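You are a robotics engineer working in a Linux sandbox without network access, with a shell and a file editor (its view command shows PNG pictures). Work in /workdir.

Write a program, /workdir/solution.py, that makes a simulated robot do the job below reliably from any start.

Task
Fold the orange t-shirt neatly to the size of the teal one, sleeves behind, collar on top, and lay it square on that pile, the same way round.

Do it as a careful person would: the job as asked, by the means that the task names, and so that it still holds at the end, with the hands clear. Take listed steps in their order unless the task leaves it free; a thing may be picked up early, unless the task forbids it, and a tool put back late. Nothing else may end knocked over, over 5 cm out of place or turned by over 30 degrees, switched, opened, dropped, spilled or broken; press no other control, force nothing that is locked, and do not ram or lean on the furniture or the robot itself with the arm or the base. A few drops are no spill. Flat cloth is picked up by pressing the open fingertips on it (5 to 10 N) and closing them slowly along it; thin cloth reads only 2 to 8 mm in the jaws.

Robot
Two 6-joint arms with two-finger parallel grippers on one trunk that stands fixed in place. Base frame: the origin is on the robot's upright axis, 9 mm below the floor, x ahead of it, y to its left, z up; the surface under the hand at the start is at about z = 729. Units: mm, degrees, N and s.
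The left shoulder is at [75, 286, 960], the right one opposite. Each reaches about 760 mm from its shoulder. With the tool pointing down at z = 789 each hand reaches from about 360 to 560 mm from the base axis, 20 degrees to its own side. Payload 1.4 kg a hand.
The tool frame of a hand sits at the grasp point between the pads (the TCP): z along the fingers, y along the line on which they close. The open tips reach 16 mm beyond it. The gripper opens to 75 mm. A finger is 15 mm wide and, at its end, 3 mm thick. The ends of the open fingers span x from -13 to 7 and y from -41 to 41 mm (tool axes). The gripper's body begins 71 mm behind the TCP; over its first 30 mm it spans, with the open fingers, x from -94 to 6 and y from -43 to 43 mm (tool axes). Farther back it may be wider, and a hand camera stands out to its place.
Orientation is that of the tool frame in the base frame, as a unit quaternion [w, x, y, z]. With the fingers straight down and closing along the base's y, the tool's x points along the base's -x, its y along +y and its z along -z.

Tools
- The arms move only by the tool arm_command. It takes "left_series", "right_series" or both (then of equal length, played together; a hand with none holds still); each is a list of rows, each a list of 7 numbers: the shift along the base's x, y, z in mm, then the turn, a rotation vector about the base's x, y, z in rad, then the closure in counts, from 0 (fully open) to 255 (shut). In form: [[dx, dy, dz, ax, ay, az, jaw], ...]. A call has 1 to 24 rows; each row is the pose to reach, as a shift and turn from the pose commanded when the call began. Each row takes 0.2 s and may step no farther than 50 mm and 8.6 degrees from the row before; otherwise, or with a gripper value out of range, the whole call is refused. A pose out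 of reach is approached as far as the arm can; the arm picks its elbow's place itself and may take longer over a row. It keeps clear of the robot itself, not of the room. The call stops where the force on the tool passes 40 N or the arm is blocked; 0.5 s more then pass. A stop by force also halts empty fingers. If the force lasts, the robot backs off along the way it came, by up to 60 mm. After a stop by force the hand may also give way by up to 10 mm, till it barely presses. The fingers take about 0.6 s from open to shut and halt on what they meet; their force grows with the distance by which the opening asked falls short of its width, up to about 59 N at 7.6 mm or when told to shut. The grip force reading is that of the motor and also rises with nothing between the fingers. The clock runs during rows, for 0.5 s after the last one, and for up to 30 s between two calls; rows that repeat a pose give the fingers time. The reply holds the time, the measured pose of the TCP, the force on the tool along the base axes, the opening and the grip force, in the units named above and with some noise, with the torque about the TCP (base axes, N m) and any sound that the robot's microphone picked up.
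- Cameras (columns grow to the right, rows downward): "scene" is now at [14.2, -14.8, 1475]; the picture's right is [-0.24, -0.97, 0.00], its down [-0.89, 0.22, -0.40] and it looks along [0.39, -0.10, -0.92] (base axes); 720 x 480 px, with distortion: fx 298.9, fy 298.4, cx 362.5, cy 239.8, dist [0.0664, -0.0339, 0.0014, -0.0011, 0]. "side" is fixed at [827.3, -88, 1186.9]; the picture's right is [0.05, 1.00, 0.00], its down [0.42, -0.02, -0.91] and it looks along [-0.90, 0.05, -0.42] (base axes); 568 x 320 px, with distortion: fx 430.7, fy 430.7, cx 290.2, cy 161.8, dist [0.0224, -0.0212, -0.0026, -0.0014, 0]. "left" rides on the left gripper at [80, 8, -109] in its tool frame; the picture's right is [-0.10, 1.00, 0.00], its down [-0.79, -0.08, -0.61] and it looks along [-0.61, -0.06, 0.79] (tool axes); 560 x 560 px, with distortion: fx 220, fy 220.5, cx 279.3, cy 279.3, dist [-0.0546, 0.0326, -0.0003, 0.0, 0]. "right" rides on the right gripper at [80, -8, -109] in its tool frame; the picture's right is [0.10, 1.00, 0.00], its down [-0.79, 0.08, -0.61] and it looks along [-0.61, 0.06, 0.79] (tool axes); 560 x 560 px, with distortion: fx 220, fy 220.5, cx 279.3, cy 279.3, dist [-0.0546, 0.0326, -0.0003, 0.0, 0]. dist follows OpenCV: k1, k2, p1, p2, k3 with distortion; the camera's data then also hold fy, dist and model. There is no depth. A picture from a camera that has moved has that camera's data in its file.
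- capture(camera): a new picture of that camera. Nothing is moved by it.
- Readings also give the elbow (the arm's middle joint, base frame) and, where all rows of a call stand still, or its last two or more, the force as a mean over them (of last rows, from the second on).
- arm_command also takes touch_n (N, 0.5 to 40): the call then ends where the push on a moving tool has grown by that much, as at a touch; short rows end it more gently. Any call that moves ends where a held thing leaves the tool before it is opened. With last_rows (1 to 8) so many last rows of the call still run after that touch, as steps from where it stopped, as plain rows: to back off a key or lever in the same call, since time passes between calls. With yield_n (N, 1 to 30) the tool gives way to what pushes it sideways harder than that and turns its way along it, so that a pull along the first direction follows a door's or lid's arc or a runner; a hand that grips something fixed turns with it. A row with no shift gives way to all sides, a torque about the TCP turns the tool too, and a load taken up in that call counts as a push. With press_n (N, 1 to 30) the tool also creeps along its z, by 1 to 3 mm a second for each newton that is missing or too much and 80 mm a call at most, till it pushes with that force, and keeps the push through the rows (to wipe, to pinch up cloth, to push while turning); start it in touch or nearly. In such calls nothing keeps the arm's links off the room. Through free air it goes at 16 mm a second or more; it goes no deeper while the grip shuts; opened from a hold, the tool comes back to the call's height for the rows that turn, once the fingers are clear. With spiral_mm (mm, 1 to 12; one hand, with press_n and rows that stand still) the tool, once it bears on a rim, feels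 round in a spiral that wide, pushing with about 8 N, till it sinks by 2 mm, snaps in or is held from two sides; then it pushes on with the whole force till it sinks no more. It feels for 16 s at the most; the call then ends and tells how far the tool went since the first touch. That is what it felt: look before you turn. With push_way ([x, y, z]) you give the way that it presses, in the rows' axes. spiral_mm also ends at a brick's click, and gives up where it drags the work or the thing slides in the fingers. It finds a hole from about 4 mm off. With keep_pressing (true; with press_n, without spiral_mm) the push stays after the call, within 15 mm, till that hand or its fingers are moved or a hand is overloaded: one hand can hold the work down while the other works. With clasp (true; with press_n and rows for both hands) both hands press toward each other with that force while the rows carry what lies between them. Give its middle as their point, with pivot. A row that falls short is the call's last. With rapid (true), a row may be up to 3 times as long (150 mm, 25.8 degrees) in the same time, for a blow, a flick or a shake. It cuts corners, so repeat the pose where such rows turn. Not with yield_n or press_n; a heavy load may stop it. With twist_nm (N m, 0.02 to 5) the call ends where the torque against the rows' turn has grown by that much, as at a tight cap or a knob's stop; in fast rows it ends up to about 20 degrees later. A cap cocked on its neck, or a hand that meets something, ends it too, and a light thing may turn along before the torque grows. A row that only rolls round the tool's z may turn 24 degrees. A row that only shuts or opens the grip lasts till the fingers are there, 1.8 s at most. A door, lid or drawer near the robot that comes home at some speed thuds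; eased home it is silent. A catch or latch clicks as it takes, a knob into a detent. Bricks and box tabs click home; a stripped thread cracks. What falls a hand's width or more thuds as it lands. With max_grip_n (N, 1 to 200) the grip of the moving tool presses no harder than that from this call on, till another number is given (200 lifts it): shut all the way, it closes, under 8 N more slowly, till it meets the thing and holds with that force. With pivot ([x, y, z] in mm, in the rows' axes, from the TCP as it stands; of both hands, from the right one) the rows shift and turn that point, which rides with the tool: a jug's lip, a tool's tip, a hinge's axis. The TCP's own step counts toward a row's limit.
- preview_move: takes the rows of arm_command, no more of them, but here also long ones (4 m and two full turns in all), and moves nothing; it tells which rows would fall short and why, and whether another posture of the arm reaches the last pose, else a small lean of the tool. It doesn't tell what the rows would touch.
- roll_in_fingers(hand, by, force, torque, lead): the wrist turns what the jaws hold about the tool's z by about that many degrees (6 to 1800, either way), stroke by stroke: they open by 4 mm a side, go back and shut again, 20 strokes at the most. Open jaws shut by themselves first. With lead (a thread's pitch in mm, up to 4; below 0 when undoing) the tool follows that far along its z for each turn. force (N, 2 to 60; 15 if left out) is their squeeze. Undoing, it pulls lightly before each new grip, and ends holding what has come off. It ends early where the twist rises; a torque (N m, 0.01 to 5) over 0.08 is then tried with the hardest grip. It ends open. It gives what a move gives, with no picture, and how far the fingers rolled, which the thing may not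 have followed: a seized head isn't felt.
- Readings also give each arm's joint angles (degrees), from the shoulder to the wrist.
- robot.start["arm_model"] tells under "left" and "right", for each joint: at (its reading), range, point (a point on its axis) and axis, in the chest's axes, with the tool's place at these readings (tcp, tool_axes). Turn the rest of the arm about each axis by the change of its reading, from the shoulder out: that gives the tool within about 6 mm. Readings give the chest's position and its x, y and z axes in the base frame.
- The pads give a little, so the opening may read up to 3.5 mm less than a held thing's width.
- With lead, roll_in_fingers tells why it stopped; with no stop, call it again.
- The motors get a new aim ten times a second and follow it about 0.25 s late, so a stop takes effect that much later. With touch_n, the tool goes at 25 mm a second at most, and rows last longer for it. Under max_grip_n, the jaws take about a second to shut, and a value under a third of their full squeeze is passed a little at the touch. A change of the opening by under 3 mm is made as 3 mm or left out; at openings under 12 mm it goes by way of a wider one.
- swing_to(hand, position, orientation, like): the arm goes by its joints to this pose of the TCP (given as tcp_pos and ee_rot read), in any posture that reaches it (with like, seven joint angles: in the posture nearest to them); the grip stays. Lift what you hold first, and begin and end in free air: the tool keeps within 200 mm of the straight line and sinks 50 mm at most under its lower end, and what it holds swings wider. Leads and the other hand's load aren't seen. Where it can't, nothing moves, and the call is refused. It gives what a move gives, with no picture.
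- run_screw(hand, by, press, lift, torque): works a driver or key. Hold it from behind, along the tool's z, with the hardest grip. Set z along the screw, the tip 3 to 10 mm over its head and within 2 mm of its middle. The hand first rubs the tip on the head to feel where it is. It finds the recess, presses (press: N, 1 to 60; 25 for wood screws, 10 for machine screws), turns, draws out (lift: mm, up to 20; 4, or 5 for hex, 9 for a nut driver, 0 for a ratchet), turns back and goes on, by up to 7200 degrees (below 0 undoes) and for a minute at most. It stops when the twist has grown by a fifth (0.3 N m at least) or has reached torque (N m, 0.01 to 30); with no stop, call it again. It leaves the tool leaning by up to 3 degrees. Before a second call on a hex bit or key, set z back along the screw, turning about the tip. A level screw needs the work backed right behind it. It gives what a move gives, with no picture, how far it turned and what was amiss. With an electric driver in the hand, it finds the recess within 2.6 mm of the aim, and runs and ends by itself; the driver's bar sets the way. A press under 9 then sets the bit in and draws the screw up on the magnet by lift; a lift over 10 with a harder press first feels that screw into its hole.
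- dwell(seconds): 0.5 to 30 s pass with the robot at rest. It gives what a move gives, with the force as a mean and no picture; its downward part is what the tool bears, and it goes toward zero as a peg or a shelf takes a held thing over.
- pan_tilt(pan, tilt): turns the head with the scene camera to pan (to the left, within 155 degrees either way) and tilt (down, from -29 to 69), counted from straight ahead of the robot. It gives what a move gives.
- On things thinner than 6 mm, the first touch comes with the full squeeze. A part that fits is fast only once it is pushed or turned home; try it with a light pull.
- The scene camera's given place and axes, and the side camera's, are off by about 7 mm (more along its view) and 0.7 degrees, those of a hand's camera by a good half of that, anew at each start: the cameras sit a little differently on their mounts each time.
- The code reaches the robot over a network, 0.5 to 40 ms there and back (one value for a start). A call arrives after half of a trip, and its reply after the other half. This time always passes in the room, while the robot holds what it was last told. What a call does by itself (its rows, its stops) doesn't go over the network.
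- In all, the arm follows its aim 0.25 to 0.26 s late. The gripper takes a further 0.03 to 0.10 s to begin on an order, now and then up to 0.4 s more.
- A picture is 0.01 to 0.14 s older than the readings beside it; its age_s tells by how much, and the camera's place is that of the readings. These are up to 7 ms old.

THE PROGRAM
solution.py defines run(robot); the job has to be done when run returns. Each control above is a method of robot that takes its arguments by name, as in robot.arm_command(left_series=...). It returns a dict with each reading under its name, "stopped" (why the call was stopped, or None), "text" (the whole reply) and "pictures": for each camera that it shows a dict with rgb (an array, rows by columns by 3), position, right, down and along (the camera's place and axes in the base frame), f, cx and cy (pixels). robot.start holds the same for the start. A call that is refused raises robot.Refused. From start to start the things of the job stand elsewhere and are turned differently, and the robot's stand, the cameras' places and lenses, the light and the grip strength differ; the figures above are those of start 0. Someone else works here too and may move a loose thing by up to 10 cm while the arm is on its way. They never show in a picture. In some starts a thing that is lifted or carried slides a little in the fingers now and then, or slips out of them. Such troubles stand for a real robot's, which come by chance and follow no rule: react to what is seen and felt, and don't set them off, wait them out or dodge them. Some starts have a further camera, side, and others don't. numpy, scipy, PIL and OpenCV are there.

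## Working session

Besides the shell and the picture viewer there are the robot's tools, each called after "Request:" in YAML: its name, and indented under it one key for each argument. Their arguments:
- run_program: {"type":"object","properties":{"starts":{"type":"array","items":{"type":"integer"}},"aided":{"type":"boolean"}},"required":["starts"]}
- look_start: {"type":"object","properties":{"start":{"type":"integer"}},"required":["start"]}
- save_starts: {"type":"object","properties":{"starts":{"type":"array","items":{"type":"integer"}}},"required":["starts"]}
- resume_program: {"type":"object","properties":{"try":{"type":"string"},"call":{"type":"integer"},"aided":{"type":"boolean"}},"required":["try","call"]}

Start 0 reads:
clock: 0.0
left_tcp_pos: [266.0, 65.3, 970.0]
left_ee_rot: [0.003, 0.002, 1.0, 0.0]
left_wrist_force: [-1.0, -0.6, -0.1]
left_moment: [0.0, -0.02, 0.03]
left_grip_width: 75.0
left_grasp_force: 0.0
left_joint angles: [43.4, 15.3, 0.0, 89.4, 75.0, 90.3, 43.2]
left_elbow: [125.0, 239.1, 1214.9]
right_tcp_pos: [280.3, -180.0, 1012.7]
right_ee_rot: [-0.003, 0.001, 1.0, 0.003]
right_wrist_force: [-0.2, -0.1, -0.1]
right_moment: [-0.03, 0.0, 0.01]
right_grip_width: 75.0
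right_grasp_force: 0.1
right_joint angles: [24.2, 4.4, 0.0, 92.6, 83.1, 89.6, 24.2]
right_elbow: [96.9, -283.0, 1223.0]
chest position: [-0.0, -0.1, 960.0]
chest axes: [[1.0, 0.0, 0.0], [0.0, 1.0, 0.0], [0.0, 0.0, 1.0]]
head pan, tilt: [-13.9, 66.5]
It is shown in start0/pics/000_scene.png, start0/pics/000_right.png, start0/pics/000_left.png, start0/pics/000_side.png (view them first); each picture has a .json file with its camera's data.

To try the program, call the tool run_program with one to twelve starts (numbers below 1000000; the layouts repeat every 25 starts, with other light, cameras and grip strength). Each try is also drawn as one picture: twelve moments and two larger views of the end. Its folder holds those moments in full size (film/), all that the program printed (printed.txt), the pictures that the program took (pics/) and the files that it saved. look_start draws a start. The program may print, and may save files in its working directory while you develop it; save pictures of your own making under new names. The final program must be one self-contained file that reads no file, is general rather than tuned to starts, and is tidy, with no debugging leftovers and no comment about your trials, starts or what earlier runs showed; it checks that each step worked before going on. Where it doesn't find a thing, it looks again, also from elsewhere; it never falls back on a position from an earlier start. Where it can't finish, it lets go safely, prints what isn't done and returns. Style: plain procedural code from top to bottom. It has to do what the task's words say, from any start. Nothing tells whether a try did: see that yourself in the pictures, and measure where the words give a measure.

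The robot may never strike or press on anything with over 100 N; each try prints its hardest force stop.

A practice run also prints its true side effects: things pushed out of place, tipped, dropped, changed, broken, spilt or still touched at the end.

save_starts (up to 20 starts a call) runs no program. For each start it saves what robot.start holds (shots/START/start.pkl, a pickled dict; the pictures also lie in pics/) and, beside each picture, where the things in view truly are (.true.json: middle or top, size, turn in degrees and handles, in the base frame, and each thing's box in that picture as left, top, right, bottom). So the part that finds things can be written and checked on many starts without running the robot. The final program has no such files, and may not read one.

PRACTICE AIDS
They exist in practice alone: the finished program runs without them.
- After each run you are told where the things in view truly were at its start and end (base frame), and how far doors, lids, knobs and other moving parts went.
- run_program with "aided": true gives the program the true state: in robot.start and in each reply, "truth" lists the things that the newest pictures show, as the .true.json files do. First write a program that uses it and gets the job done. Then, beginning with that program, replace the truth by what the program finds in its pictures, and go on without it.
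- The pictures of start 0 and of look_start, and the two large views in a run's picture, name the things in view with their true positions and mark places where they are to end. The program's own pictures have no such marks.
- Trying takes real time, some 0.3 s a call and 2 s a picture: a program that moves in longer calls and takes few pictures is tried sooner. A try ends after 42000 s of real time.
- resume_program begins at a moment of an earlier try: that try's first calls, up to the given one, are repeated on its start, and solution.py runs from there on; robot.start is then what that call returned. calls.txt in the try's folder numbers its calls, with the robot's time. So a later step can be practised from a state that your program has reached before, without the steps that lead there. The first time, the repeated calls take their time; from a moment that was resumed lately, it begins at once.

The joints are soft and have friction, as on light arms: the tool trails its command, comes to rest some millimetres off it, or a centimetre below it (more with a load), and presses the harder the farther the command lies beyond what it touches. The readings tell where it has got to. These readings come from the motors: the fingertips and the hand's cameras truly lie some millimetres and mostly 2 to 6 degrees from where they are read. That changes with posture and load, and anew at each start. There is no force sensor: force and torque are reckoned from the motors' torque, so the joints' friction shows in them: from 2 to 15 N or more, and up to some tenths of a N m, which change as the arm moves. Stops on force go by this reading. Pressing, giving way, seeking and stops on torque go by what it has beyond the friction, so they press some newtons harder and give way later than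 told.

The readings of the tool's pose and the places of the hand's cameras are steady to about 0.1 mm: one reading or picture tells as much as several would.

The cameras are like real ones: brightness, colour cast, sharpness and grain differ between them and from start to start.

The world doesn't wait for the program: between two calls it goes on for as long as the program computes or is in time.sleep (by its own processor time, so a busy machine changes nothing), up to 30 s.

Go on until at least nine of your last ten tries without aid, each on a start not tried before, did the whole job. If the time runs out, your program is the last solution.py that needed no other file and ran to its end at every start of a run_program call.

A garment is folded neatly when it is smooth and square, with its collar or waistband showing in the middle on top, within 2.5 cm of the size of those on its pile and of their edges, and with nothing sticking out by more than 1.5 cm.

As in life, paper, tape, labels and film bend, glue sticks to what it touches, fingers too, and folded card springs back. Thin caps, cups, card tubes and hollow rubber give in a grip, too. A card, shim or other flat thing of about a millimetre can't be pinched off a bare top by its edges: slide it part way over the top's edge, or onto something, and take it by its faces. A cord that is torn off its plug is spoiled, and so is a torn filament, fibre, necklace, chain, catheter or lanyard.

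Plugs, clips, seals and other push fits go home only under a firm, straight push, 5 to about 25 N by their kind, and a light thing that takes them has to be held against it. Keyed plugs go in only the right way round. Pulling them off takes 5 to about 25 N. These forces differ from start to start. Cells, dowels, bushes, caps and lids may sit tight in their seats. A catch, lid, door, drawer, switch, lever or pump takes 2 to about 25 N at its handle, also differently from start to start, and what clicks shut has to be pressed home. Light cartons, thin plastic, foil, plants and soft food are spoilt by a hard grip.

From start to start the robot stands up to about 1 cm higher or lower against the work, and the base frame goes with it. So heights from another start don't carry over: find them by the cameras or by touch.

```bash
cd /workdir; ls -laR . | head -50; cat start0/pics/*.json; nproc; free -g; python3 -c "import cv2, numpy, scipy; print(cv2.__version__, numpy.__version__, scipy.__version__)"
```

```text
.:
total 16
drwxr-xr-x  4 agent agent 4096 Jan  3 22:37 .
drwxr-xr-x 22 root  root  4096 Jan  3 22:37 ..
drwxr-xr-x  2 agent agent 4096 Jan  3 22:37 pics
drwxr-xr-x  3 agent agent 4096 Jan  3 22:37 start0

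./pics:
total 8
drwxr-xr-x 2 agent agent 4096 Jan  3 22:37 .
drwxr-xr-x 4 agent agent 4096 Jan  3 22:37 ..

./start0:
total 12
drwxr-xr-x 3 agent agent 4096 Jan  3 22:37 .
drwxr-xr-x 4 agent agent 4096 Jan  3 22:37 ..
drwxr-xr-x 2 agent agent 4096 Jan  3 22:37 pics

./start0/pics:
total 1580
drwxr-xr-x 2 agent agent   4096 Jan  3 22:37 .
drwxr-xr-x 3 agent agent   4096 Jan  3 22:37 ..
-rw-r--r-- 1 agent agent    269 Jan  1  1970 000_left.json
-rw-r--r-- 1 agent agent 414702 Jan  1  1970 000_left.png
-rw-r--r-- 1 agent agent    273 Jan  1  1970 000_right.json
-rw-r--r-- 1 agent agent 411898 Jan  1  1970 000_right.png
-rw-r--r-- 1 agent agent    274 Jan  1  1970 000_scene.json
-rw-r--r-- 1 agent agent 528659 Jan  1  1970 000_scene.png
-rw-r--r-- 1 agent agent    275 Jan  1  1970 000_side.json
-rw-r--r-- 1 agent agent 226134 Jan  1  1970 000_side.png
{"position": [187.1, 72.8, 1079.4], "right": [0.1002, 0.995, 0.0003], "down": [0.7825, -0.079, 0.6176], "along": [0.6145, -0.0617, -0.7865], "f": 220.0, "cx": 279.3, "cy": 279.3, "fy": 220.5, "dist": [-0.0546, 0.0326, -0.0003, 0.0, 0], "model": "radial", "age_s": 0.04}{"position": [201.1, -189.1, 1121.5], "right": [-0.0965, 0.9953, 0.0048], "down": [0.7903, 0.0736, 0.6083], "along": [0.6051, 0.0625, -0.7937], "f": 220.0, "cx": 279.3, "cy": 279.3, "fy": 220.5, "dist": [-0.0546, 0.0326, -0.0003, 0.0, 0], "model": "radial", "age_s": 0.052}{"position": [14.2, -14.8, 1475.0], "right": [-0.2398, -0.9708, 0.0], "down": [-0.8904, 0.2199, -0.3986], "along": [0.387, -0.0956, -0.9171], "f": 298.9, "cx": 362.5, "cy": 239.8, "fy": 298.4, "dist": [0.0664, -0.0339, 0.0014, -0.0011, 0], "model": "radial", "age_s": 0.026}{"position": [827.3, -88.0, 1186.9], "right": [0.0546, 0.9985, 0.0], "down": [0.4242, -0.0232, -0.9053], "along": [-0.9039, 0.0495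, -0.4249], "f": 430.7, "cx": 290.2, "cy": 161.8, "fy": 430.7, "dist": [0.0224, -0.0212, -0.0026, -0.0014, 0], "model": "radial", "age_s": 0.092}2
               total        used        free      shared  buff/cache   available
Mem:               3           0           3           0           0           3
Swap:              0           0           0
4.12.0 2.3.5 1.16.1
```

View /workdir/start0/pics/000_scene.png

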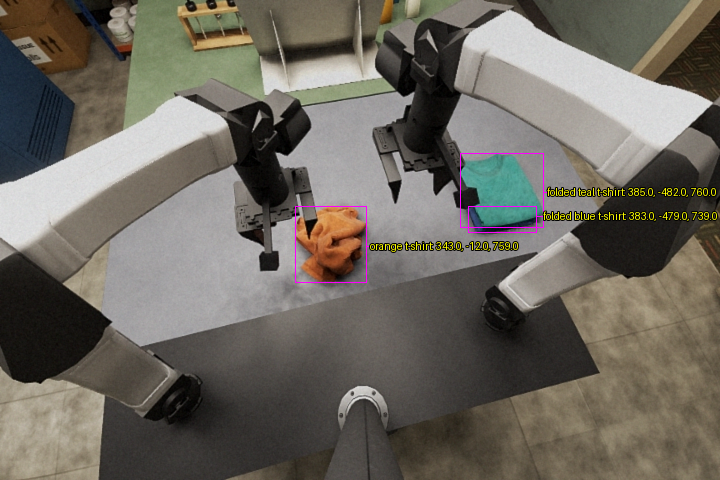

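View /workdir/start0/pics/000_side.png

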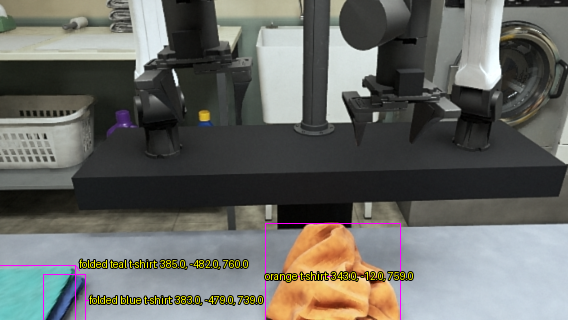

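View /workdir/start0/pics/000_left.png

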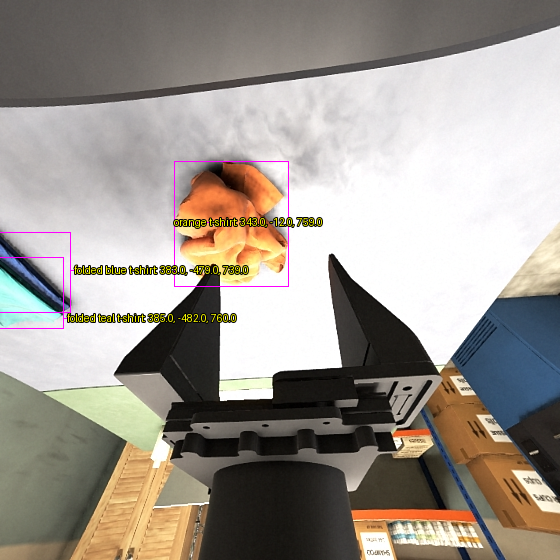

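View /workdir/start0/pics/000_right.png

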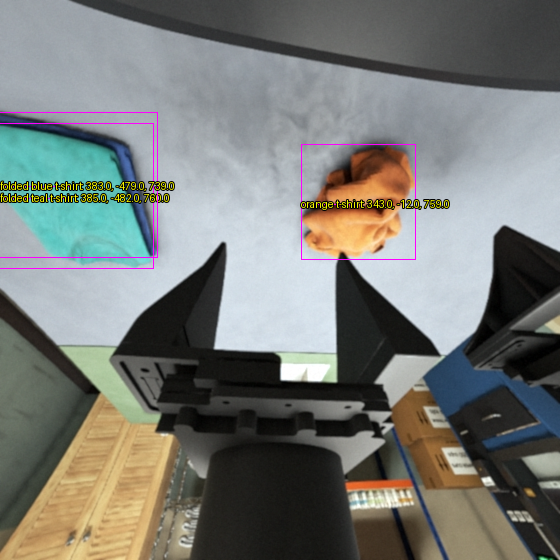

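Request:
save_starts:
  starts: [0,1,2,3,4,5,6,7,8,9,10,11,12,13,14]

```text
shots/0: start.pkl, pics/000_scene.true.json, pics/000_right.true.json, pics/000_left.true.json, pics/000_side.true.json
shots/1: start.pkl, pics/000_scene.true.json, pics/000_right.true.json, pics/000_left.true.json, pics/000_side.true.json
shots/2: start.pkl, pics/000_scene.true.json, pics/000_right.true.json, pics/000_left.true.json, pics/000_side.true.json
shots/3: start.pkl, pics/000_scene.true.json, pics/000_right.true.json, pics/000_left.true.json, pics/000_side.true.json
shots/4: start.pkl, pics/000_scene.true.json, pics/000_right.true.json, pics/000_left.true.json, pics/000_side.true.json
shots/5: start.pkl, pics/000_scene.true.json, pics/000_right.true.json, pics/000_left.true.json, pics/000_side.true.json
shots/6: start.pkl, pics/000_scene.true.json, pics/000_right.true.json, pics/000_left.true.json, pics/000_side.true.json
shots/7: start.pkl, pics/000_scene.true.json, pics/000_right.true.json, pics/000_left.true.json, pics/000_side.true.json
shots/8: start.pkl, pics/000_scene.true.json, pics/000_right.true.json, pics/000_left.true.json, pics/000_side.true.json
shots/9: start.pkl, pics/000_scene.true.json, pics/000_right.true.json, pics/000_left.true.json, pics/000_side.true.json
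shots/10: start.pkl, pics/000_scene.true.json, pics/000_right.true.json, pics/000_left.true.json, pics/000_side.true.json
shots/11: start.pkl, pics/000_scene.true.json, pics/000_right.true.json, pics/000_left.true.json, pics/000_side.true.json
shots/12: start.pkl, pics/000_scene.true.json, pics/000_right.true.json, pics/000_left.true.json, pics/000_side.true.json
shots/13: start.pkl, pics/000_scene.true.json, pics/000_right.true.json, pics/000_left.true.json, pics/000_side.true.json
shots/14: start.pkl, pics/000_scene.true.json, pics/000_right.true.json, pics/000_left.true.json, pics/000_side.true.json
```

Request:
look_start:
  start: 1

```text
clock: 0.0
left_tcp_pos: [280.0, 185.0, 1026.2]
left_ee_rot: [0.006, -0.001, 1.0, 0.002]
left_wrist_force: [0.6, 0.2, 0.6]
left_moment: [-0.02, -0.01, -0.03]
left_grip_width: 74.9
left_grasp_force: 0.0
left_joint angles: [23.8, 3.7, 0.0, 90.2, 85.6, 90.4, 23.8]
left_elbow: [94.0, 285.0, 1223.0]
right_tcp_pos: [311.3, -121.1, 993.3]
right_ee_rot: [0.003, -0.002, 1.0, -0.001]
right_wrist_force: [-0.3, -0.4, -0.4]
right_moment: [0.0, 0.02, 0.0]
right_grip_width: 74.9
right_grasp_force: 0.1
right_joint angles: [31.3, 16.1, 0.0, 83.1, 80.6, 90.2, 31.1]
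right_elbow: [139.9, -251.0, 1213.9]
chest position: [-0.2, 0.1, 960.1]
chest axes: [[1.0, 0.0003, 0.0], [-0.0003, 1.0, 0.0], [0.0, 0.0, 1.0]]
head pan, tilt: [1.2, 60.7]
pictures: runs/002_start1/pics/000_scene.png, runs/002_start1/pics/000_right.png, runs/002_start1/pics/000_left.png, runs/002_start1/pics/000_side.png
```

```bash
cd /workdir; for i in 0 1 2 3; do cat shots/$i/pics/000_scene.true.json; echo; done; python3 -c "
import pickle
d=pickle.load(open('shots/0/start.pkl','rb'))
for k,v in d.items():
    if k!='pictures': print(k, repr(v))
for k,v in d['pictures'].items():
    print(k, {a:(b if a!='rgb' else b.shape) for a,b in v.items()})
"; pip list 2>/dev/null; which gcc g++ cc clang rustc
```

```text
{"time_s": 0.0, "things": [{"name": "orange t-shirt", "centre": [343.0, -12.0, 759.0], "corners": [[430.0, -85.0, 739.0], [435.0, 61.0, 736.0], [291.0, 84.0, 734.0], [251.0, -44.0, 744.0]], "top_z": 832.0, "own_corners": [[311.0, -31.0, 731.0], [359.0, -30.0, 731.0], [416.0, -67.0, 730.0], [294.0, 70.0, 730.0]], "lies_open": 0.2, "neck": [391.0, 31.0, 730.0], "box": [295, 206, 366, 282]}, {"name": "folded teal t-shirt", "centre": [385.0, -482.0, 760.0], "size": [189.0, 229.0, 21.0], "yaw": -90.0, "tilt": 0, "foot_top_z": [750.0, 771.0], "box": [460, 153, 543, 227]}, {"name": "folded blue t-shirt", "centre": [383.0, -479.0, 739.0], "size": [189.0, 229.0, 21.0], "yaw": -93.0, "tilt": 0, "foot_top_z": [727.0, 751.0], "box": [468, 206, 536, 232]}]}
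{"time_s": 0.0, "things": [{"name": "orange t-shirt", "centre": [417.0, 59.0, 755.0], "corners": [[363.0, -41.0, 735.0], [507.0, -17.0, 732.0], [501.0, 128.0, 731.0], [368.0, 142.0, 741.0]], "top_z": 828.0, "own_corners": [[392.0, 86.0, 727.0], [403.0, 39.0, 727.0], [379.0, -24.0, 726.0], [488.0, 123.0, 726.0]], "lies_open": 0.21, "neck": [470.0, 20.0, 727.0], "box": [299, 216, 377, 282]}, {"name": "folded teal t-shirt", "centre": [266.0, -283.0, 757.0], "size": [189.0, 229.0, 21.0], "yaw": -121.0, "tilt": 0, "foot_top_z": [746.0, 767.0], "box": [429, 258, 531, 342]}, {"name": "folded blue t-shirt", "centre": [271.0, -276.0, 735.0], "size": [189.0, 229.0, 21.0], "yaw": -123.0, "tilt": 0, "foot_top_z": [723.0, 748.0], "box": [424, 262, 457, 339]}]}
{"time_s": 0.0, "things": [{"name": "orange t-shirt", "centre": [523.0, 119.0, 754.0], "corners": [[503.0, 7.0, 734.0], [632.0, 76.0, 731.0], [580.0, 211.0, 730.0], [449.0, 182.0, 740.0]], "top_z": 827.0, "own_corners": [[490.0, 136.0, 726.0], [515.0, 96.0, 726.0], [512.0, 28.0, 725.0], [569.0, 202.0, 725.0]], "lies_open": 0.21, "neck": [585.0, 99.0, 726.0], "box": [303, 202, 371, 259]}, {"name": "folded teal t-shirt", "centre": [357.0, -204.0, 756.0], "size": [189.0, 229.0, 21.0], "yaw": -132.0, "tilt": 0, "foot_top_z": [745.0, 766.0], "box": [410, 251, 517, 353]}, {"name": "folded blue t-shirt", "centre": [355.0, -203.0, 734.0], "size": [189.0, 229.0, 21.0], "yaw": -135.0, "tilt": 0, "foot_top_z": [722.0, 747.0], "box": [406, 280, 460, 353]}]}
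{"time_s": 0.0, "things": [{"name": "orange t-shirt", "centre": [358.0, -102.0, 753.0], "corners": [[426.0, -192.0, 733.0], [464.0, -52.0, 730.0], [330.0, 3.0, 728.0], [262.0, -112.0, 738.0]], "top_z": 826.0, "own_corners": [[323.0, -113.0, 724.0], [369.0, -123.0, 724.0], [417.0, -171.0, 724.0], [329.0, -11.0, 724.0]], "lies_open": 0.21, "neck": [415.0, -70.0, 724.0], "box": [333, 207, 419, 293]}, {"name": "folded teal t-shirt", "centre": [417.0, -384.0, 754.0], "size": [189.0, 229.0, 21.0], "yaw": -63.0, "tilt": 0, "foot_top_z": [744.0, 764.0], "box": [438, 160, 549, 254]}, {"name": "folded blue t-shirt", "centre": [413.0, -386.0, 733.0], "size": [189.0, 229.0, 21.0], "yaw": -66.0, "tilt": 0, "foot_top_z": [720.0, 745.0], "box": [436, 198, 546, 261]}]}
stopped None
text 'clock: 0.0\nleft_tcp_pos: [266.0, 65.3, 970.0]\nleft_ee_rot: [0.003, 0.002, 1.0, 0.0]\nleft_wrist_force: [-1.0, -0.6, -0.1]\nleft_moment: [0.0, -0.02, 0.03]\nleft_grip_width: 75.0\nleft_grasp_force: 0.0\nleft_joint angles: [43.4, 15.3, 0.0, 89.4, 75.0, 90.3, 43.2]\nleft_elbow: [125.0, 239.1, 1214.9]\nright_tcp_pos: [280.3, -180.0, 1012.7]\nright_ee_rot: [-0.003, 0.001, 1.0, 0.003]\nright_wrist_force: [-0.2, -0.1, -0.1]\nright_moment: [-0.03, 0.0, 0.01]\nright_grip_width: 75.0\nright_grasp_force: 0.1\nright_joint angles: [24.2, 4.4, 0.0, 92.6, 83.1, 89.6, 24.2]\nright_elbow: [96.9, -283.0, 1223.0]\nchest position: [-0.0, -0.1, 960.0]\nchest axes: [[1.0, 0.0, 0.0], [0.0, 1.0, 0.0], [0.0, 0.0, 1.0]]\nhead pan, tilt: [-13.9, 66.5]'
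clock 0.0
left_tcp_pos [266.0, 65.3, 970.0]
left_ee_rot [0.003, 0.002, 1.0, 0.0]
left_wrist_force [-1.0, -0.6, -0.1]
left_moment [0.0, -0.02, 0.03]
left_grip_width 75.0
left_grasp_force 0.0
left_joint angles [43.4, 15.3, 0.0, 89.4, 75.0, 90.3, 43.2]
left_elbow [125.0, 239.1, 1214.9]
right_tcp_pos [280.3, -180.0, 1012.7]
right_ee_rot [-0.003, 0.001, 1.0, 0.003]
right_wrist_force [-0.2, -0.1, -0.1]
right_moment [-0.03, 0.0, 0.01]
right_grip_width 75.0
right_grasp_force 0.1
right_joint angles [24.2, 4.4, 0.0, 92.6, 83.1, 89.6, 24.2]
right_elbow [96.9, -283.0, 1223.0]
chest position [-0.0, -0.1, 960.0]
chest axes [[1.0, 0.0, 0.0], [0.0, 1.0, 0.0], [0.0, 0.0, 1.0]]
head pan, tilt [-13.9, 66.5]
arm_model {'left': {'at': [43.37, 15.26, 0.0, 89.4, 75.05, 90.28, 43.22], 'range': [[-148.0, 173.0], [-88.0, 118.0], [0.0, 0.0], [2.0, 175.0], [-88.0, 88.0], [2.0, 178.0], [-118.0, 118.0]], 'point': [[60.0, 300.0, -40.9], [74.5, 286.2, 0.0], [74.5, 286.2, 0.0], [125.0, 238.5, 254.7], [308.4, 65.3, 250.7], [337.4, 37.9, 177.0], [308.9, 65.1, 141.4]], 'axis': [[0.0, 0.0, -1.0], [0.6868, 0.7269, 0.0], [0.0, 0.0, 0.0], [0.6868, 0.7269, 0.0], [0.6868, 0.7269, 0.0], [0.7269, -0.6868, 0.0052], [-0.0071, 0.0, 1.0]], 'slides': [False, False, False, False, False, False, False], 'tcp': [265.8, 65.2, 10.1], 'tool_axes': [[-1.0, 0.0027, -0.0071], [0.0027, 1.0, 0.0], [0.0071, 0.0, -1.0]]}, 'right': {'at': [24.17, 4.42, 0.0, 92.64, 83.08, 89.64, 24.24], 'range': [[-148.0, 173.0], [-88.0, 118.0], [0.0, 0.0], [2.0, 175.0], [-88.0, 88.0], [2.0, 178.0], [-118.0, 118.0]], 'point': [[60.0, -300.0, -40.9], [78.2, -291.8, 0.0], [78.2, -291.8, 0.0], [96.8, -283.5, 263.2], [325.4, -180.9, 292.6], [361.2, -164.8, 218.5], [325.0, -180.8, 183.3]], 'axis': [[0.0, 0.0, 1.0], [-0.4094, 0.9123, 0.0], [0.0, 0.0, 0.0],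 [-0.4094, 0.9123, 0.0], [-0.4094, 0.9123, 0.0], [-0.9123, -0.4094, 0.0025], [-0.0049, 0.0047, -1.0]], 'slides': [False, False, False, False, False, False, False], 'tcp': [280.4, -180.1, 52.5], 'tool_axes': [[-1.0, 0.0012, 0.0049], [0.0012, 1.0, 0.0047], [-0.0049, 0.0047, -1.0]]}}
scene {'position': array([  14.2,  -14.8, 1475. ]), 'right': array([-0.2398, -0.9708,  0.    ]), 'down': array([-0.8904,  0.2199, -0.3986]), 'along': array([ 0.387 , -0.0956, -0.9171]), 'f': 298.9, 'cx': 362.5, 'cy': 239.8, 'fy': 298.4, 'dist': array([ 0.0664, -0.0339,  0.0014, -0.0011,  0.    ]), 'model': 'radial', 'age_s': 0.026, 'rgb': (480, 720, 3)}
right {'position': array([ 201.1, -189.1, 1121.5]), 'right': array([-0.0965,  0.9953,  0.0048]), 'down': array([0.7903, 0.0736, 0.6083]), 'along': array([ 0.6051,  0.0625, -0.7937]), 'f': 220.0, 'cx': 279.3, 'cy': 279.3, 'fy': 220.5, 'dist': array([-0.0546,  0.0326, -0.0003,  0.    ,  0.    ]), 'model': 'radial', 'age_s': 0.052, 'rgb': (560, 560, 3)}
left {'position': array([ 187.1,   72.8, 1079.4]), 'right': array([1.002e-01, 9.950e-01, 3.000e-04]), 'down': array([ 0.7825, -0.079 ,  0.6176]), 'along': array([ 0.6145, -0.0617, -0.7865]), 'f': 220.0, 'cx': 279.3, 'cy': 279.3, 'fy': 220.5, 'dist': array([-0.0546,  0.0326, -0.0003,  0.    ,  0.    ]), 'model': 'radial', 'age_s': 0.04, 'rgb': (560, 560, 3)}
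side {'position': array([ 827.3,  -88. , 1186.9]), 'right': array([0.0546, 0.9985, 0.    ]), 'down': array([ 0.4242, -0.0232, -0.9053]), 'along': array([-0.9039,  0.0495, -0.4249]), 'f': 430.7, 'cx': 290.2, 'cy': 161.8, 'fy': 430.7, 'dist': array([ 0.0224, -0.0212, -0.0026, -0.0014,  0.    ]), 'model': 'radial', 'age_s': 0.092, 'rgb': (320, 568, 3)}which: no gcc in (/usr/local/sbin:/usr/local/bin:/usr/sbin:/usr/bin:/sbin:/bin)
which: no g++ in (/usr/local/sbin:/usr/local/bin:/usr/sbin:/usr/bin:/sbin:/bin)
which: no cc in (/usr/local/sbin:/usr/local/bin:/usr/sbin:/usr/bin:/sbin:/bin)
which: no clang in (/usr/local/sbin:/usr/local/bin:/usr/sbin:/usr/bin:/sbin:/bin)
which: no rustc in (/usr/local/sbin:/usr/local/bin:/usr/sbin:/usr/bin:/sbin:/bin)
```

```bash
cd /workdir; mkdir -p tmp; python3 -c "
import cv2, numpy as np
ims=[cv2.imread(f'shots/{i}/pics/000_scene.png') for i in range(15)]
print([i.shape for i in ims])
ims=[cv2.resize(i,(600,400)) for i in ims]
cv2.imwrite('tmp/m.png', np.vstack([np.hstack(ims[r*3:r*3+3]) for r in range(5)]))
"
```

```text
[(480, 720, 3), (480, 720, 3), (480, 720, 3), (480, 720, 3), (480, 720, 3), (480, 720, 3), (480, 720, 3), (480, 720, 3), (480, 720, 3), (480, 720, 3), (480, 720, 3), (480, 720, 3), (480, 720, 3), (480, 720, 3), (480, 720, 3)]
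```

View /workdir/tmp/m.png

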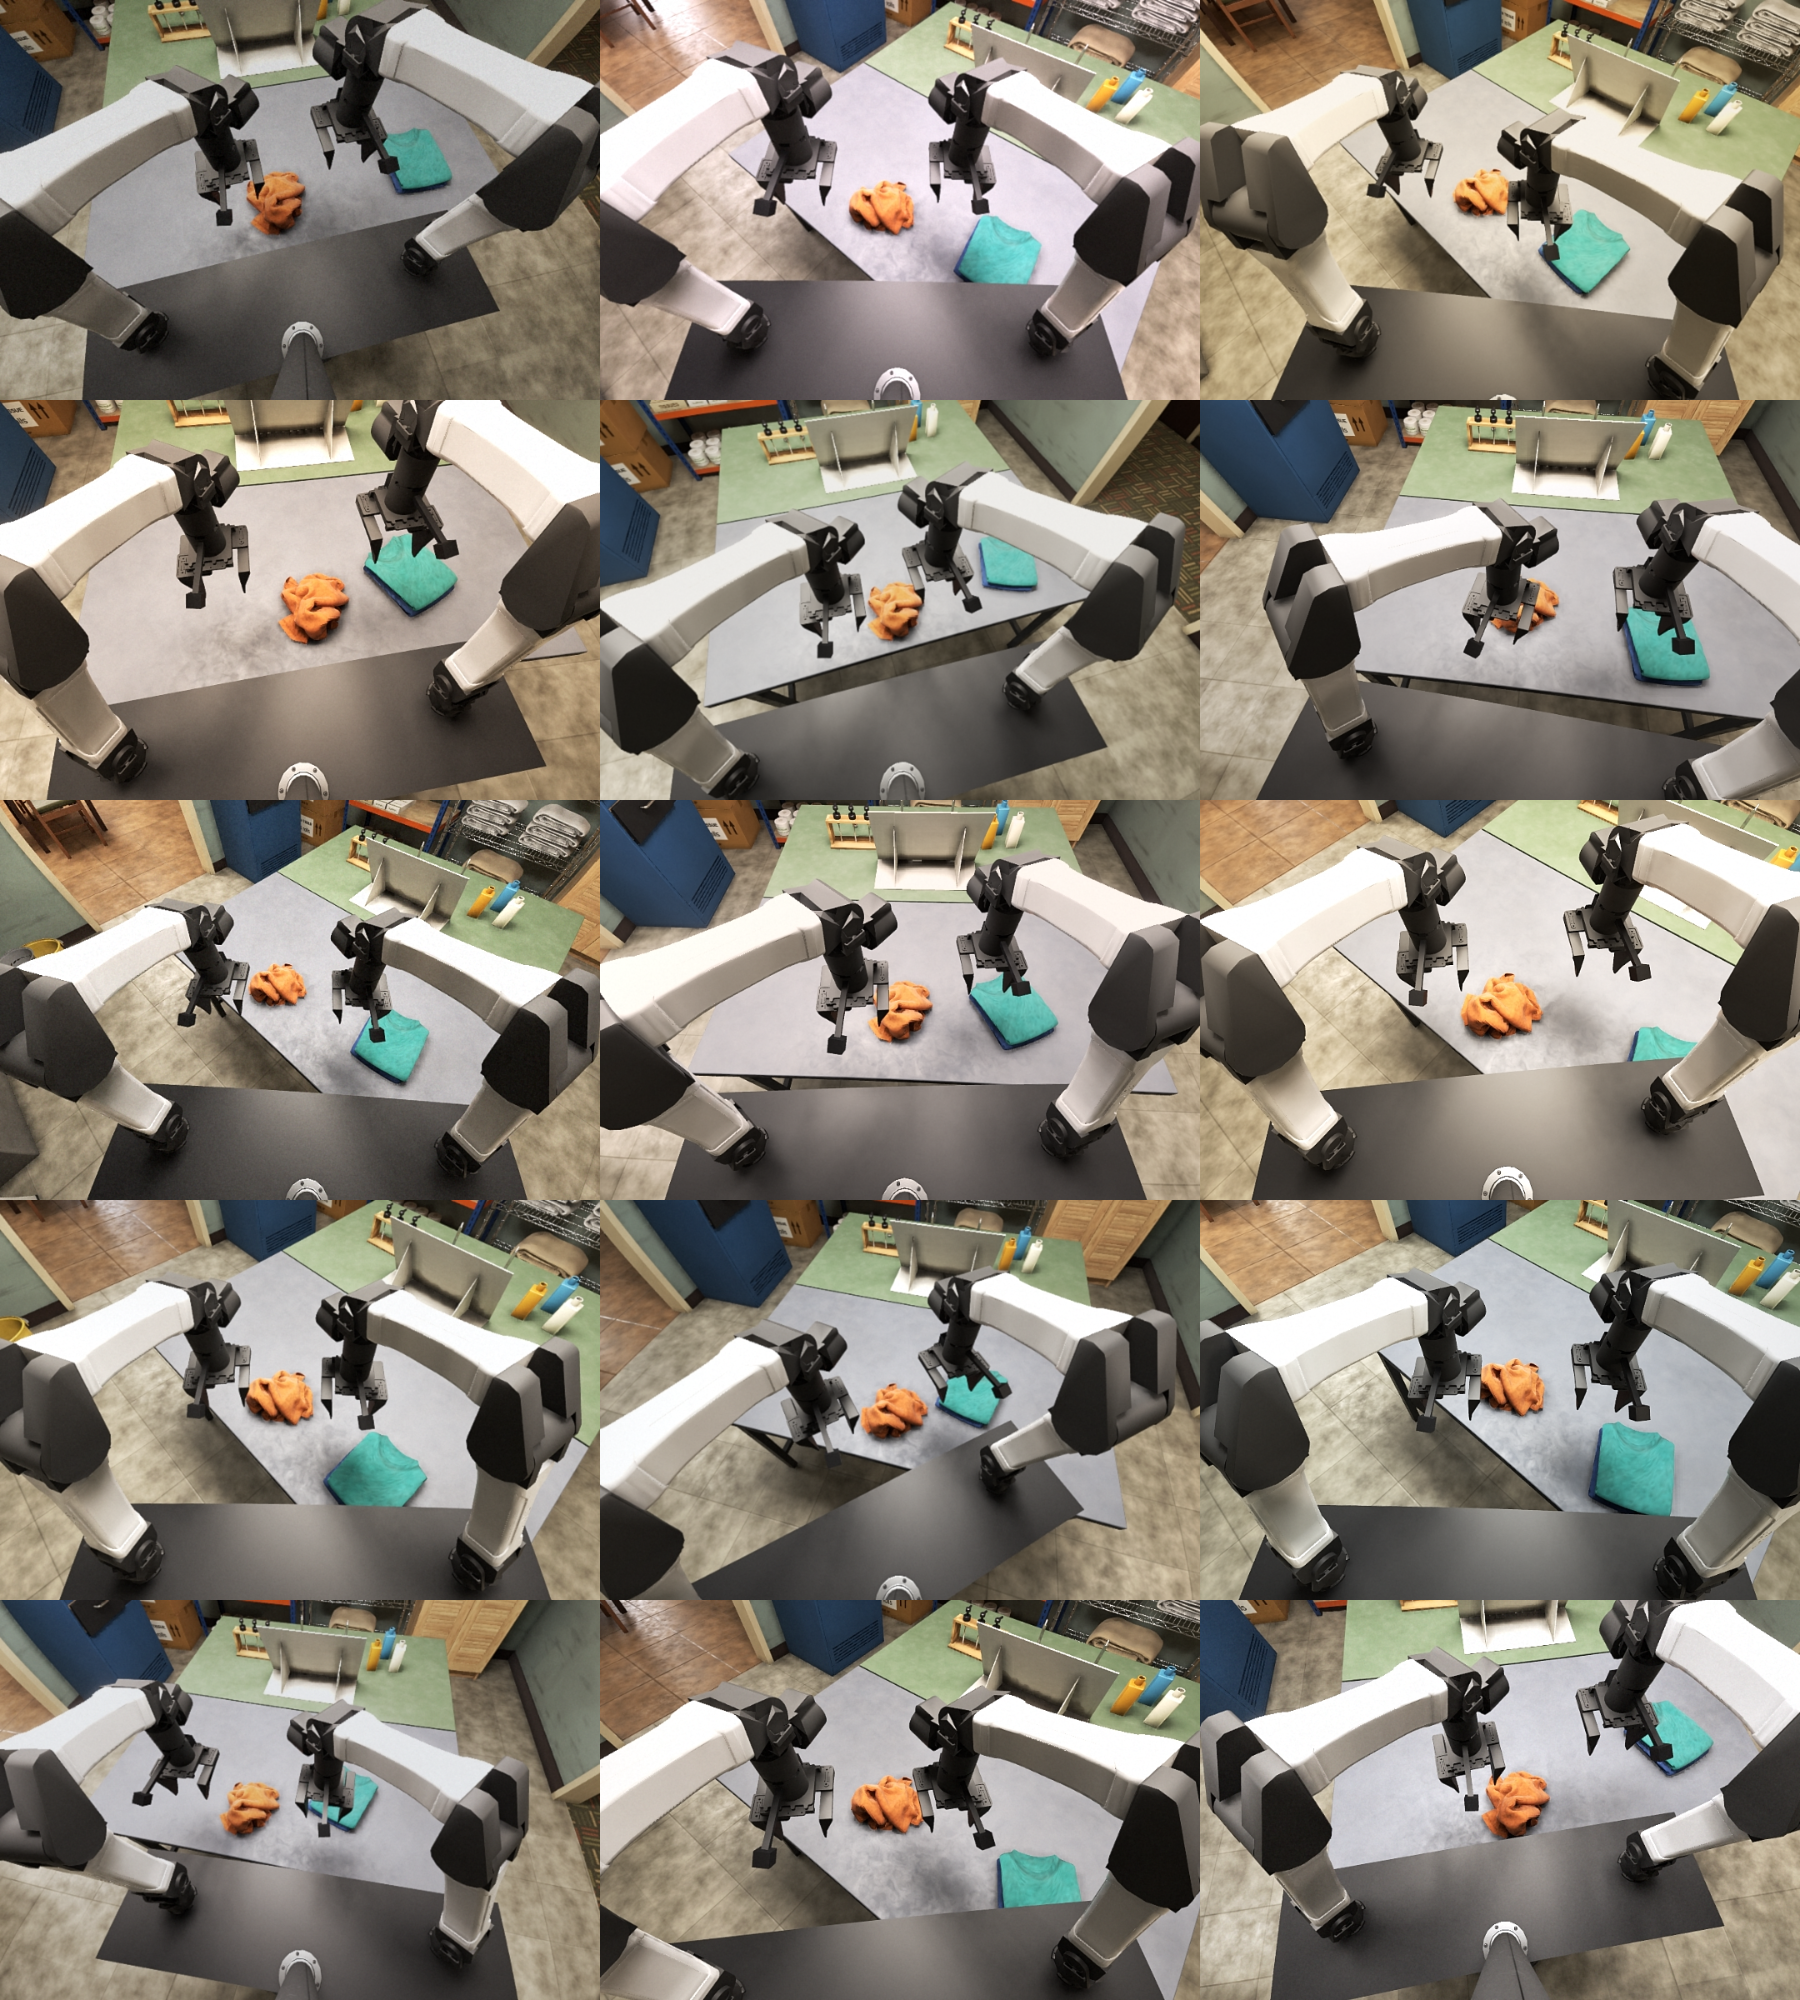

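Request:
save_starts:
  starts: [15,16,17,18,19,20,21,22,23,24,25,26,50]

```text
shots/15: start.pkl, pics/000_scene.true.json, pics/000_right.true.json, pics/000_left.true.json, pics/000_side.true.json
shots/16: start.pkl, pics/000_scene.true.json, pics/000_right.true.json, pics/000_left.true.json, pics/000_side.true.json
shots/17: start.pkl, pics/000_scene.true.json, pics/000_right.true.json, pics/000_left.true.json, pics/000_side.true.json
shots/18: start.pkl, pics/000_scene.true.json, pics/000_right.true.json, pics/000_left.true.json, pics/000_side.true.json
shots/19: start.pkl, pics/000_scene.true.json, pics/000_right.true.json, pics/000_left.true.json, pics/000_side.true.json
shots/20: start.pkl, pics/000_scene.true.json, pics/000_right.true.json, pics/000_left.true.json, pics/000_side.true.json
shots/21: start.pkl, pics/000_scene.true.json, pics/000_right.true.json, pics/000_left.true.json, pics/000_side.true.json
shots/22: start.pkl, pics/000_scene.true.json, pics/000_right.true.json, pics/000_left.true.json, pics/000_side.true.json
shots/23: start.pkl, pics/000_scene.true.json, pics/000_right.true.json, pics/000_left.true.json, pics/000_side.true.json
shots/24: start.pkl, pics/000_scene.true.json, pics/000_right.true.json, pics/000_left.true.json, pics/000_side.true.json
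shots/25: start.pkl, pics/000_scene.true.json, pics/000_right.true.json, pics/000_left.true.json, pics/000_side.true.json
shots/26: start.pkl, pics/000_scene.true.json, pics/000_right.true.json, pics/000_left.true.json, pics/000_side.true.json
shots/50: start.pkl, pics/000_scene.true.json, pics/000_right.true.json, pics/000_left.true.json, pics/000_side.true.json
```

```bash
cd /workdir; python3 -c "
import json, numpy as np, pickle,os
for i in list(range(27))+[50]:
    T={}
    for c in ['scene','left','right']:
        for t in json.load(open(f'shots/{i}/pics/000_{c}.true.json'))['things']: T[t['name']]=t
    o=T['orange t-shirt']; t=T['folded teal t-shirt']
    oc=np.array(o['own_corners']); d=oc[3]-oc[2]
    s=pickle.load(open(f'shots/{i}/start.pkl','rb'))
    p=s['pictures']['scene']
    print(i,o['centre'],'ang %.0f len %.0f'%(np.degrees(np.arctan2(d[1],d[0])),np.linalg.norm(d)),o['top_z']-o['centre'][2],'teal',t['centre'],t['yaw'],t['size'],len(T),'side' in s['pictures'],p['f'],p['position'],s['pictures']['left']['f'])
"; python3 -c "
import pkgutil; print([m.name for m in pkgutil.iter_modules() if 'site-packages' in str(m.module_finder) or 'dist-packages' in str(m.module_finder)])"; python3 --version; lscpu | head -30
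```

```text
0 [343.0, -12.0, 759.0] ang 132 len 183 73.0 teal [385.0, -482.0, 760.0] -90.0 [189.0, 229.0, 21.0] 3 True 298.9 [  14.2  -14.8 1475. ] 220.0
1 [417.0, 59.0, 755.0] ang 53 len 183 73.0 teal [266.0, -283.0, 757.0] -121.0 [189.0, 229.0, 21.0] 3 True 317.2 [  23.8    1.5 1481.6] 220.0
2 [523.0, 119.0, 754.0] ang 72 len 183 73.0 teal [357.0, -204.0, 756.0] -132.0 [189.0, 229.0, 21.0] 3 True 310.2 [  27.3    7.7 1485.5] 220.0
3 [358.0, -102.0, 753.0] ang 119 len 183 73.0 teal [417.0, -384.0, 754.0] -63.0 [189.0, 229.0, 21.0] 3 True 362.0 [  18.8  -12.  1478.1] 220.0
['OpenGL', 'PIL', 'absl', 'etils', 'fsspec', 'glfw', 'importlib_resources', 'mujoco', 'numpy', 'scipy', 'typing_extensions', 'zipp']
Python 3.13.15Traceback (most recent call last):
  File "<string>", line 7, in <module>
    o=T['orange t-shirt']; t=T['folded teal t-shirt']
                             ~^^^^^^^^^^^^^^^^^^^^^^^
KeyError: 'folded teal t-shirt'
bash: lscpu: command not found
```

```bash
cd /workdir; mkdir -p dev; cat > dev/common.py <<'E'
import cv2, numpy as np, json, pickle
def project(p, P):
    P=np.asarray(P,float)
    d=P-np.asarray(p['position'])
    z=d@np.asarray(p['along']); x=d@np.asarray(p['right'])/z; y=d@np.asarray(p['down'])/z
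    k1,k2,p1,p2,k3=p['dist']
    r2=x*x+y*y; s=1+k1*r2+k2*r2*r2+k3*r2**3
    u=x*s+2*p1*x*y+p2*(r2+2*x*x); v=y*s+p1*(r2+2*y*y)+2*p2*x*y
    uv=np.stack([p['f']*u+p['cx'],p['fy']*v+p['cy']],-1)
    uv[(z<=1)|(r2>3.2)]=-1000
    return uv
def topview(p,z,x0=-100,x1=1100,y0=-900,y1=900,res=4):
    xs=np.arange(x1,x0,-res); ys=np.arange(y1,y0,-res)
    X,Y=np.meshgrid(xs,ys,indexing='ij')
    uv=project(p,np.stack([X,Y,np.full_like(X,z,dtype=float)],-1)).astype(np.float32)
    return cv2.remap(p['rgb'],uv[...,0],uv[...,1],cv2.INTER_LINEAR)
def start(i): return pickle.load(open(f'/workdir/shots/{i}/start.pkl','rb'))
def truth(i):
    T={}
    for c in ['scene','left','right','side']:
        for t in json.load(open(f'/workdir/shots/{i}/pics/000_{c}.true.json'))['things']: T[t['name']]=t
    return T
def loadpic(path):
    p=json.load(open(path.replace('.png','.json')))
    for k in ('position','right','down','along','dist'): p[k]=np.array(p[k],float)
    p['rgb']=cv2.imread(path)[...,::-1].copy()
    return p
def montage(ims,cols):
    h=max(i.shape[0] for i in ims); w=max(i.shape[1] for i in ims)
    rows=(len(ims)+cols-1)//cols
    M=np.zeros((rows*h,cols*w,3),np.uint8)
    for k,i in enumerate(ims):
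        if i.ndim==2: i=np.dstack([i]*3)
        M[k//cols*h:k//cols*h+i.shape[0],k%cols*w:k%cols*w+i.shape[1]]=i
    return M
def save(name,rgb): cv2.imwrite('/workdir/tmp/'+name,np.ascontiguousarray(rgb[...,::-1]))
E
cd dev; python3 -c "
from common import *
ims=[]
for i in range(25):
    s=start(i); z=truth(i)['orange t-shirt']['centre'][2]-30
    im=topview(s['pictures']['scene'],z,res=5)
    for y in (300,-300):
        cv2.circle(im,(int((900-y)/5),int((1100-60)/5)),3,(255,0,0),-1)
        cv2.circle(im,(int((900-y)/5),int((1100-60)/5)),100,(255,0,0),1)
    cv2.putText(im,str(i),(5,20),0,0.7,(255,255,0),2)
    ims.append(im)
save('m.png',montage(ims,5))
"
```

```text
(no output)
```

View /workdir/tmp/m.png

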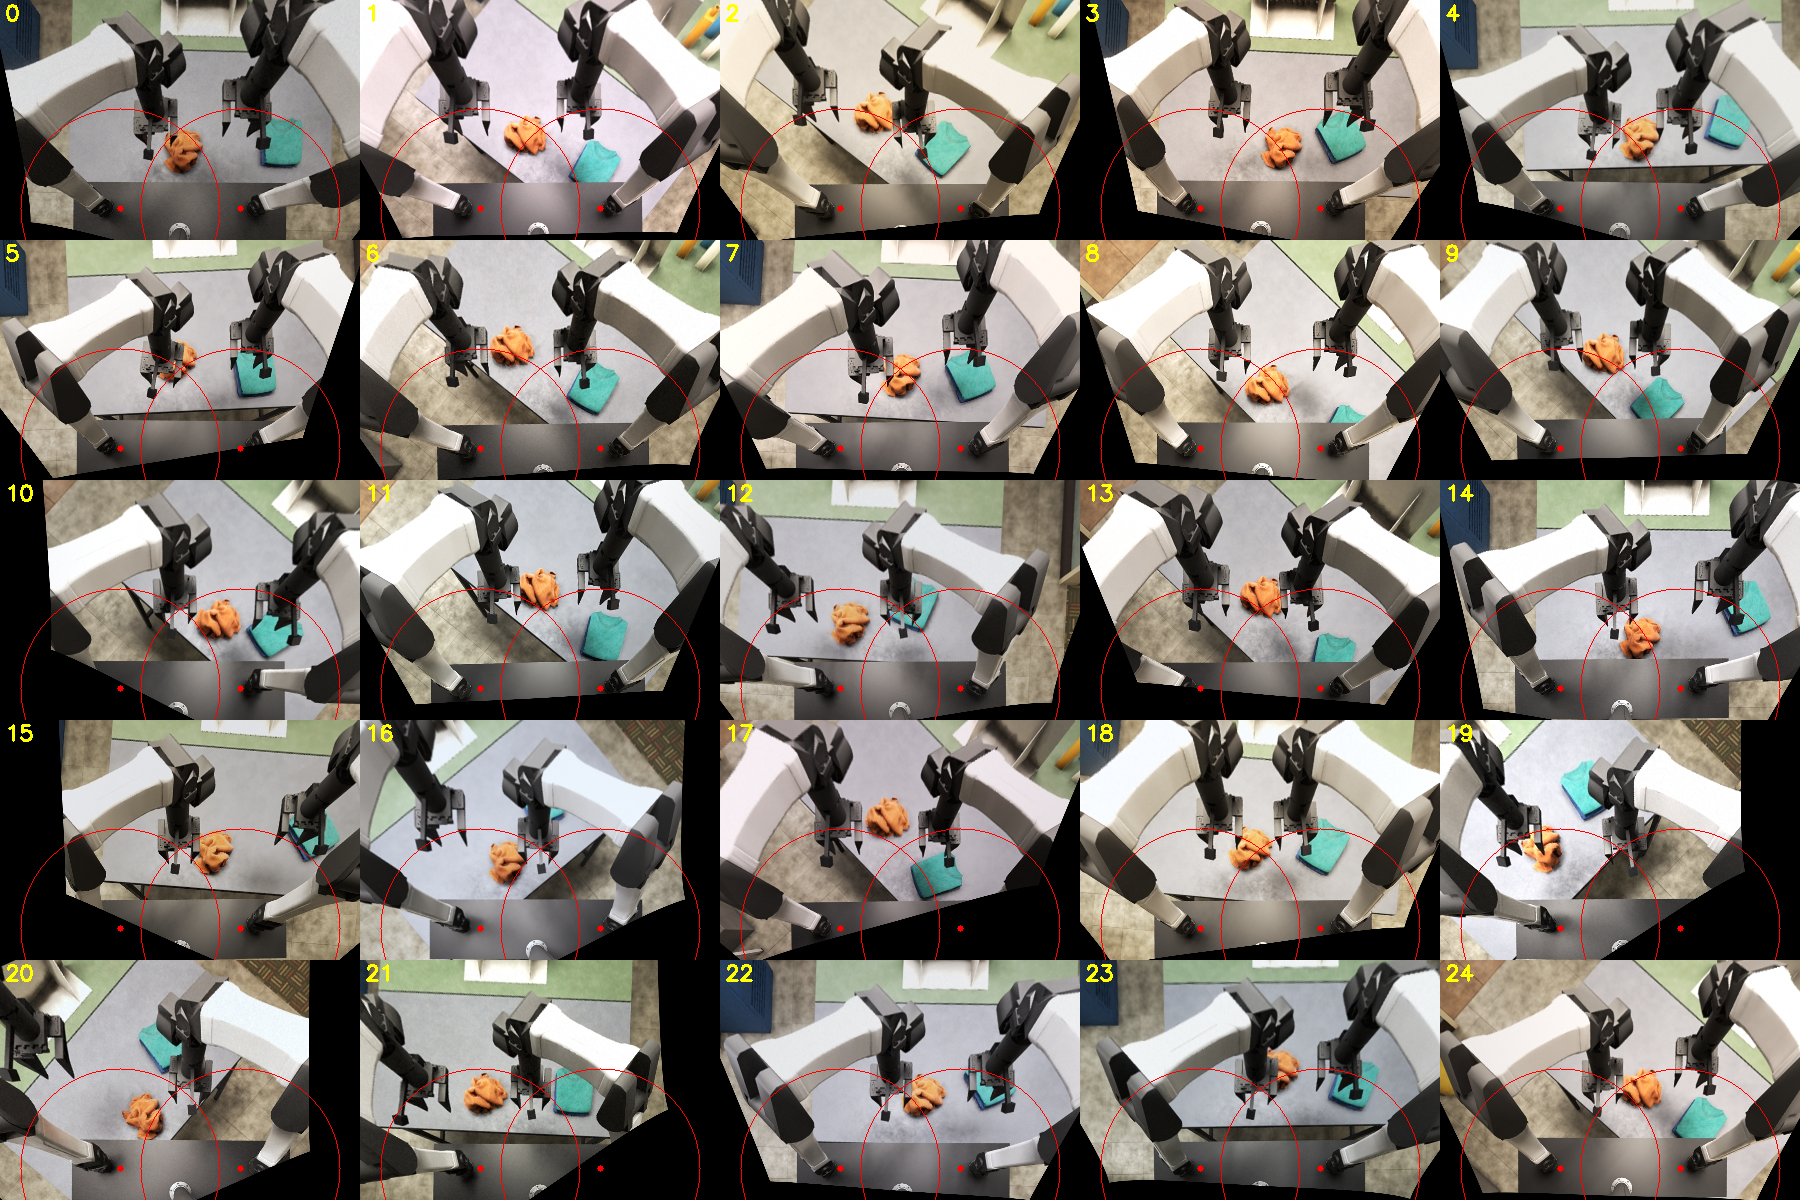

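```bash
cd /workdir; cat > solution.py <<'E'
import time, numpy as np
from scipy.spatial.transform import Rotation as Rot
def run(robot):
    s=robot.start
    cmd={h:np.array(s[h+'_tcp_pos'],float) for h in ('left','right')}
    jaw={'left':0,'right':0}
    def go(step=40,jaws={},hold=0,**kw):
        tg={h:np.array(kw.pop(h),float) for h in ('left','right') if h in kw}
        n=max(1,int(np.ceil(max(np.linalg.norm(tg[h]-cmd[h]) for h in tg)/step)),hold)
        for h in tg:
            j=jaws.get(h,jaw[h])
            kw[h+'_series']=[[*map(float,(tg[h]-cmd[h])*k/n),0,0,0,float(jaw[h]+(j-jaw[h])*k/n)] for k in range(1,n+1)]
            cmd[h]=tg[h]; jaw[h]=j
        t=time.time()
        r=robot.arm_command(**kw)
        print('---- real',round(time.time()-t,1),'rows',n,list(r['pictures']))
        print(r['text']); print(r.get('truth'))
        return r
    r=go(left=[200,450,1050],right=[200,-450,1050]); print(r.keys())
    t=time.time(); r=robot.pan_tilt(pan=0,tilt=62); print(time.time()-t,r['text'],list(r['pictures']))
    t=time.time(); r=robot.capture(camera='scene'); print(time.time()-t,r['text'],list(r['pictures']),r.get('truth'))
    go(left=[343,-12,900])
    go(left=[343,-12,805],step=20)
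    go(left=[343,-12,805],jaws={'left':255},hold=6)
    go(left=[343,-12,1000])
    r=robot.capture(camera='scene');r=robot.capture(camera='side')
    print(robot.preview_move(left_series=[[0,0,z,0,0,0,255] for z in range(20,300,20)])['text'])
    go(left=[343,100,1080])
    r=robot.capture(camera='scene');r=robot.capture(camera='side');r=robot.capture(camera='right');r=robot.capture(camera='left')
    print([a for a in dir(robot) if not a.startswith('_')])
E
```

```text
(no output)
```

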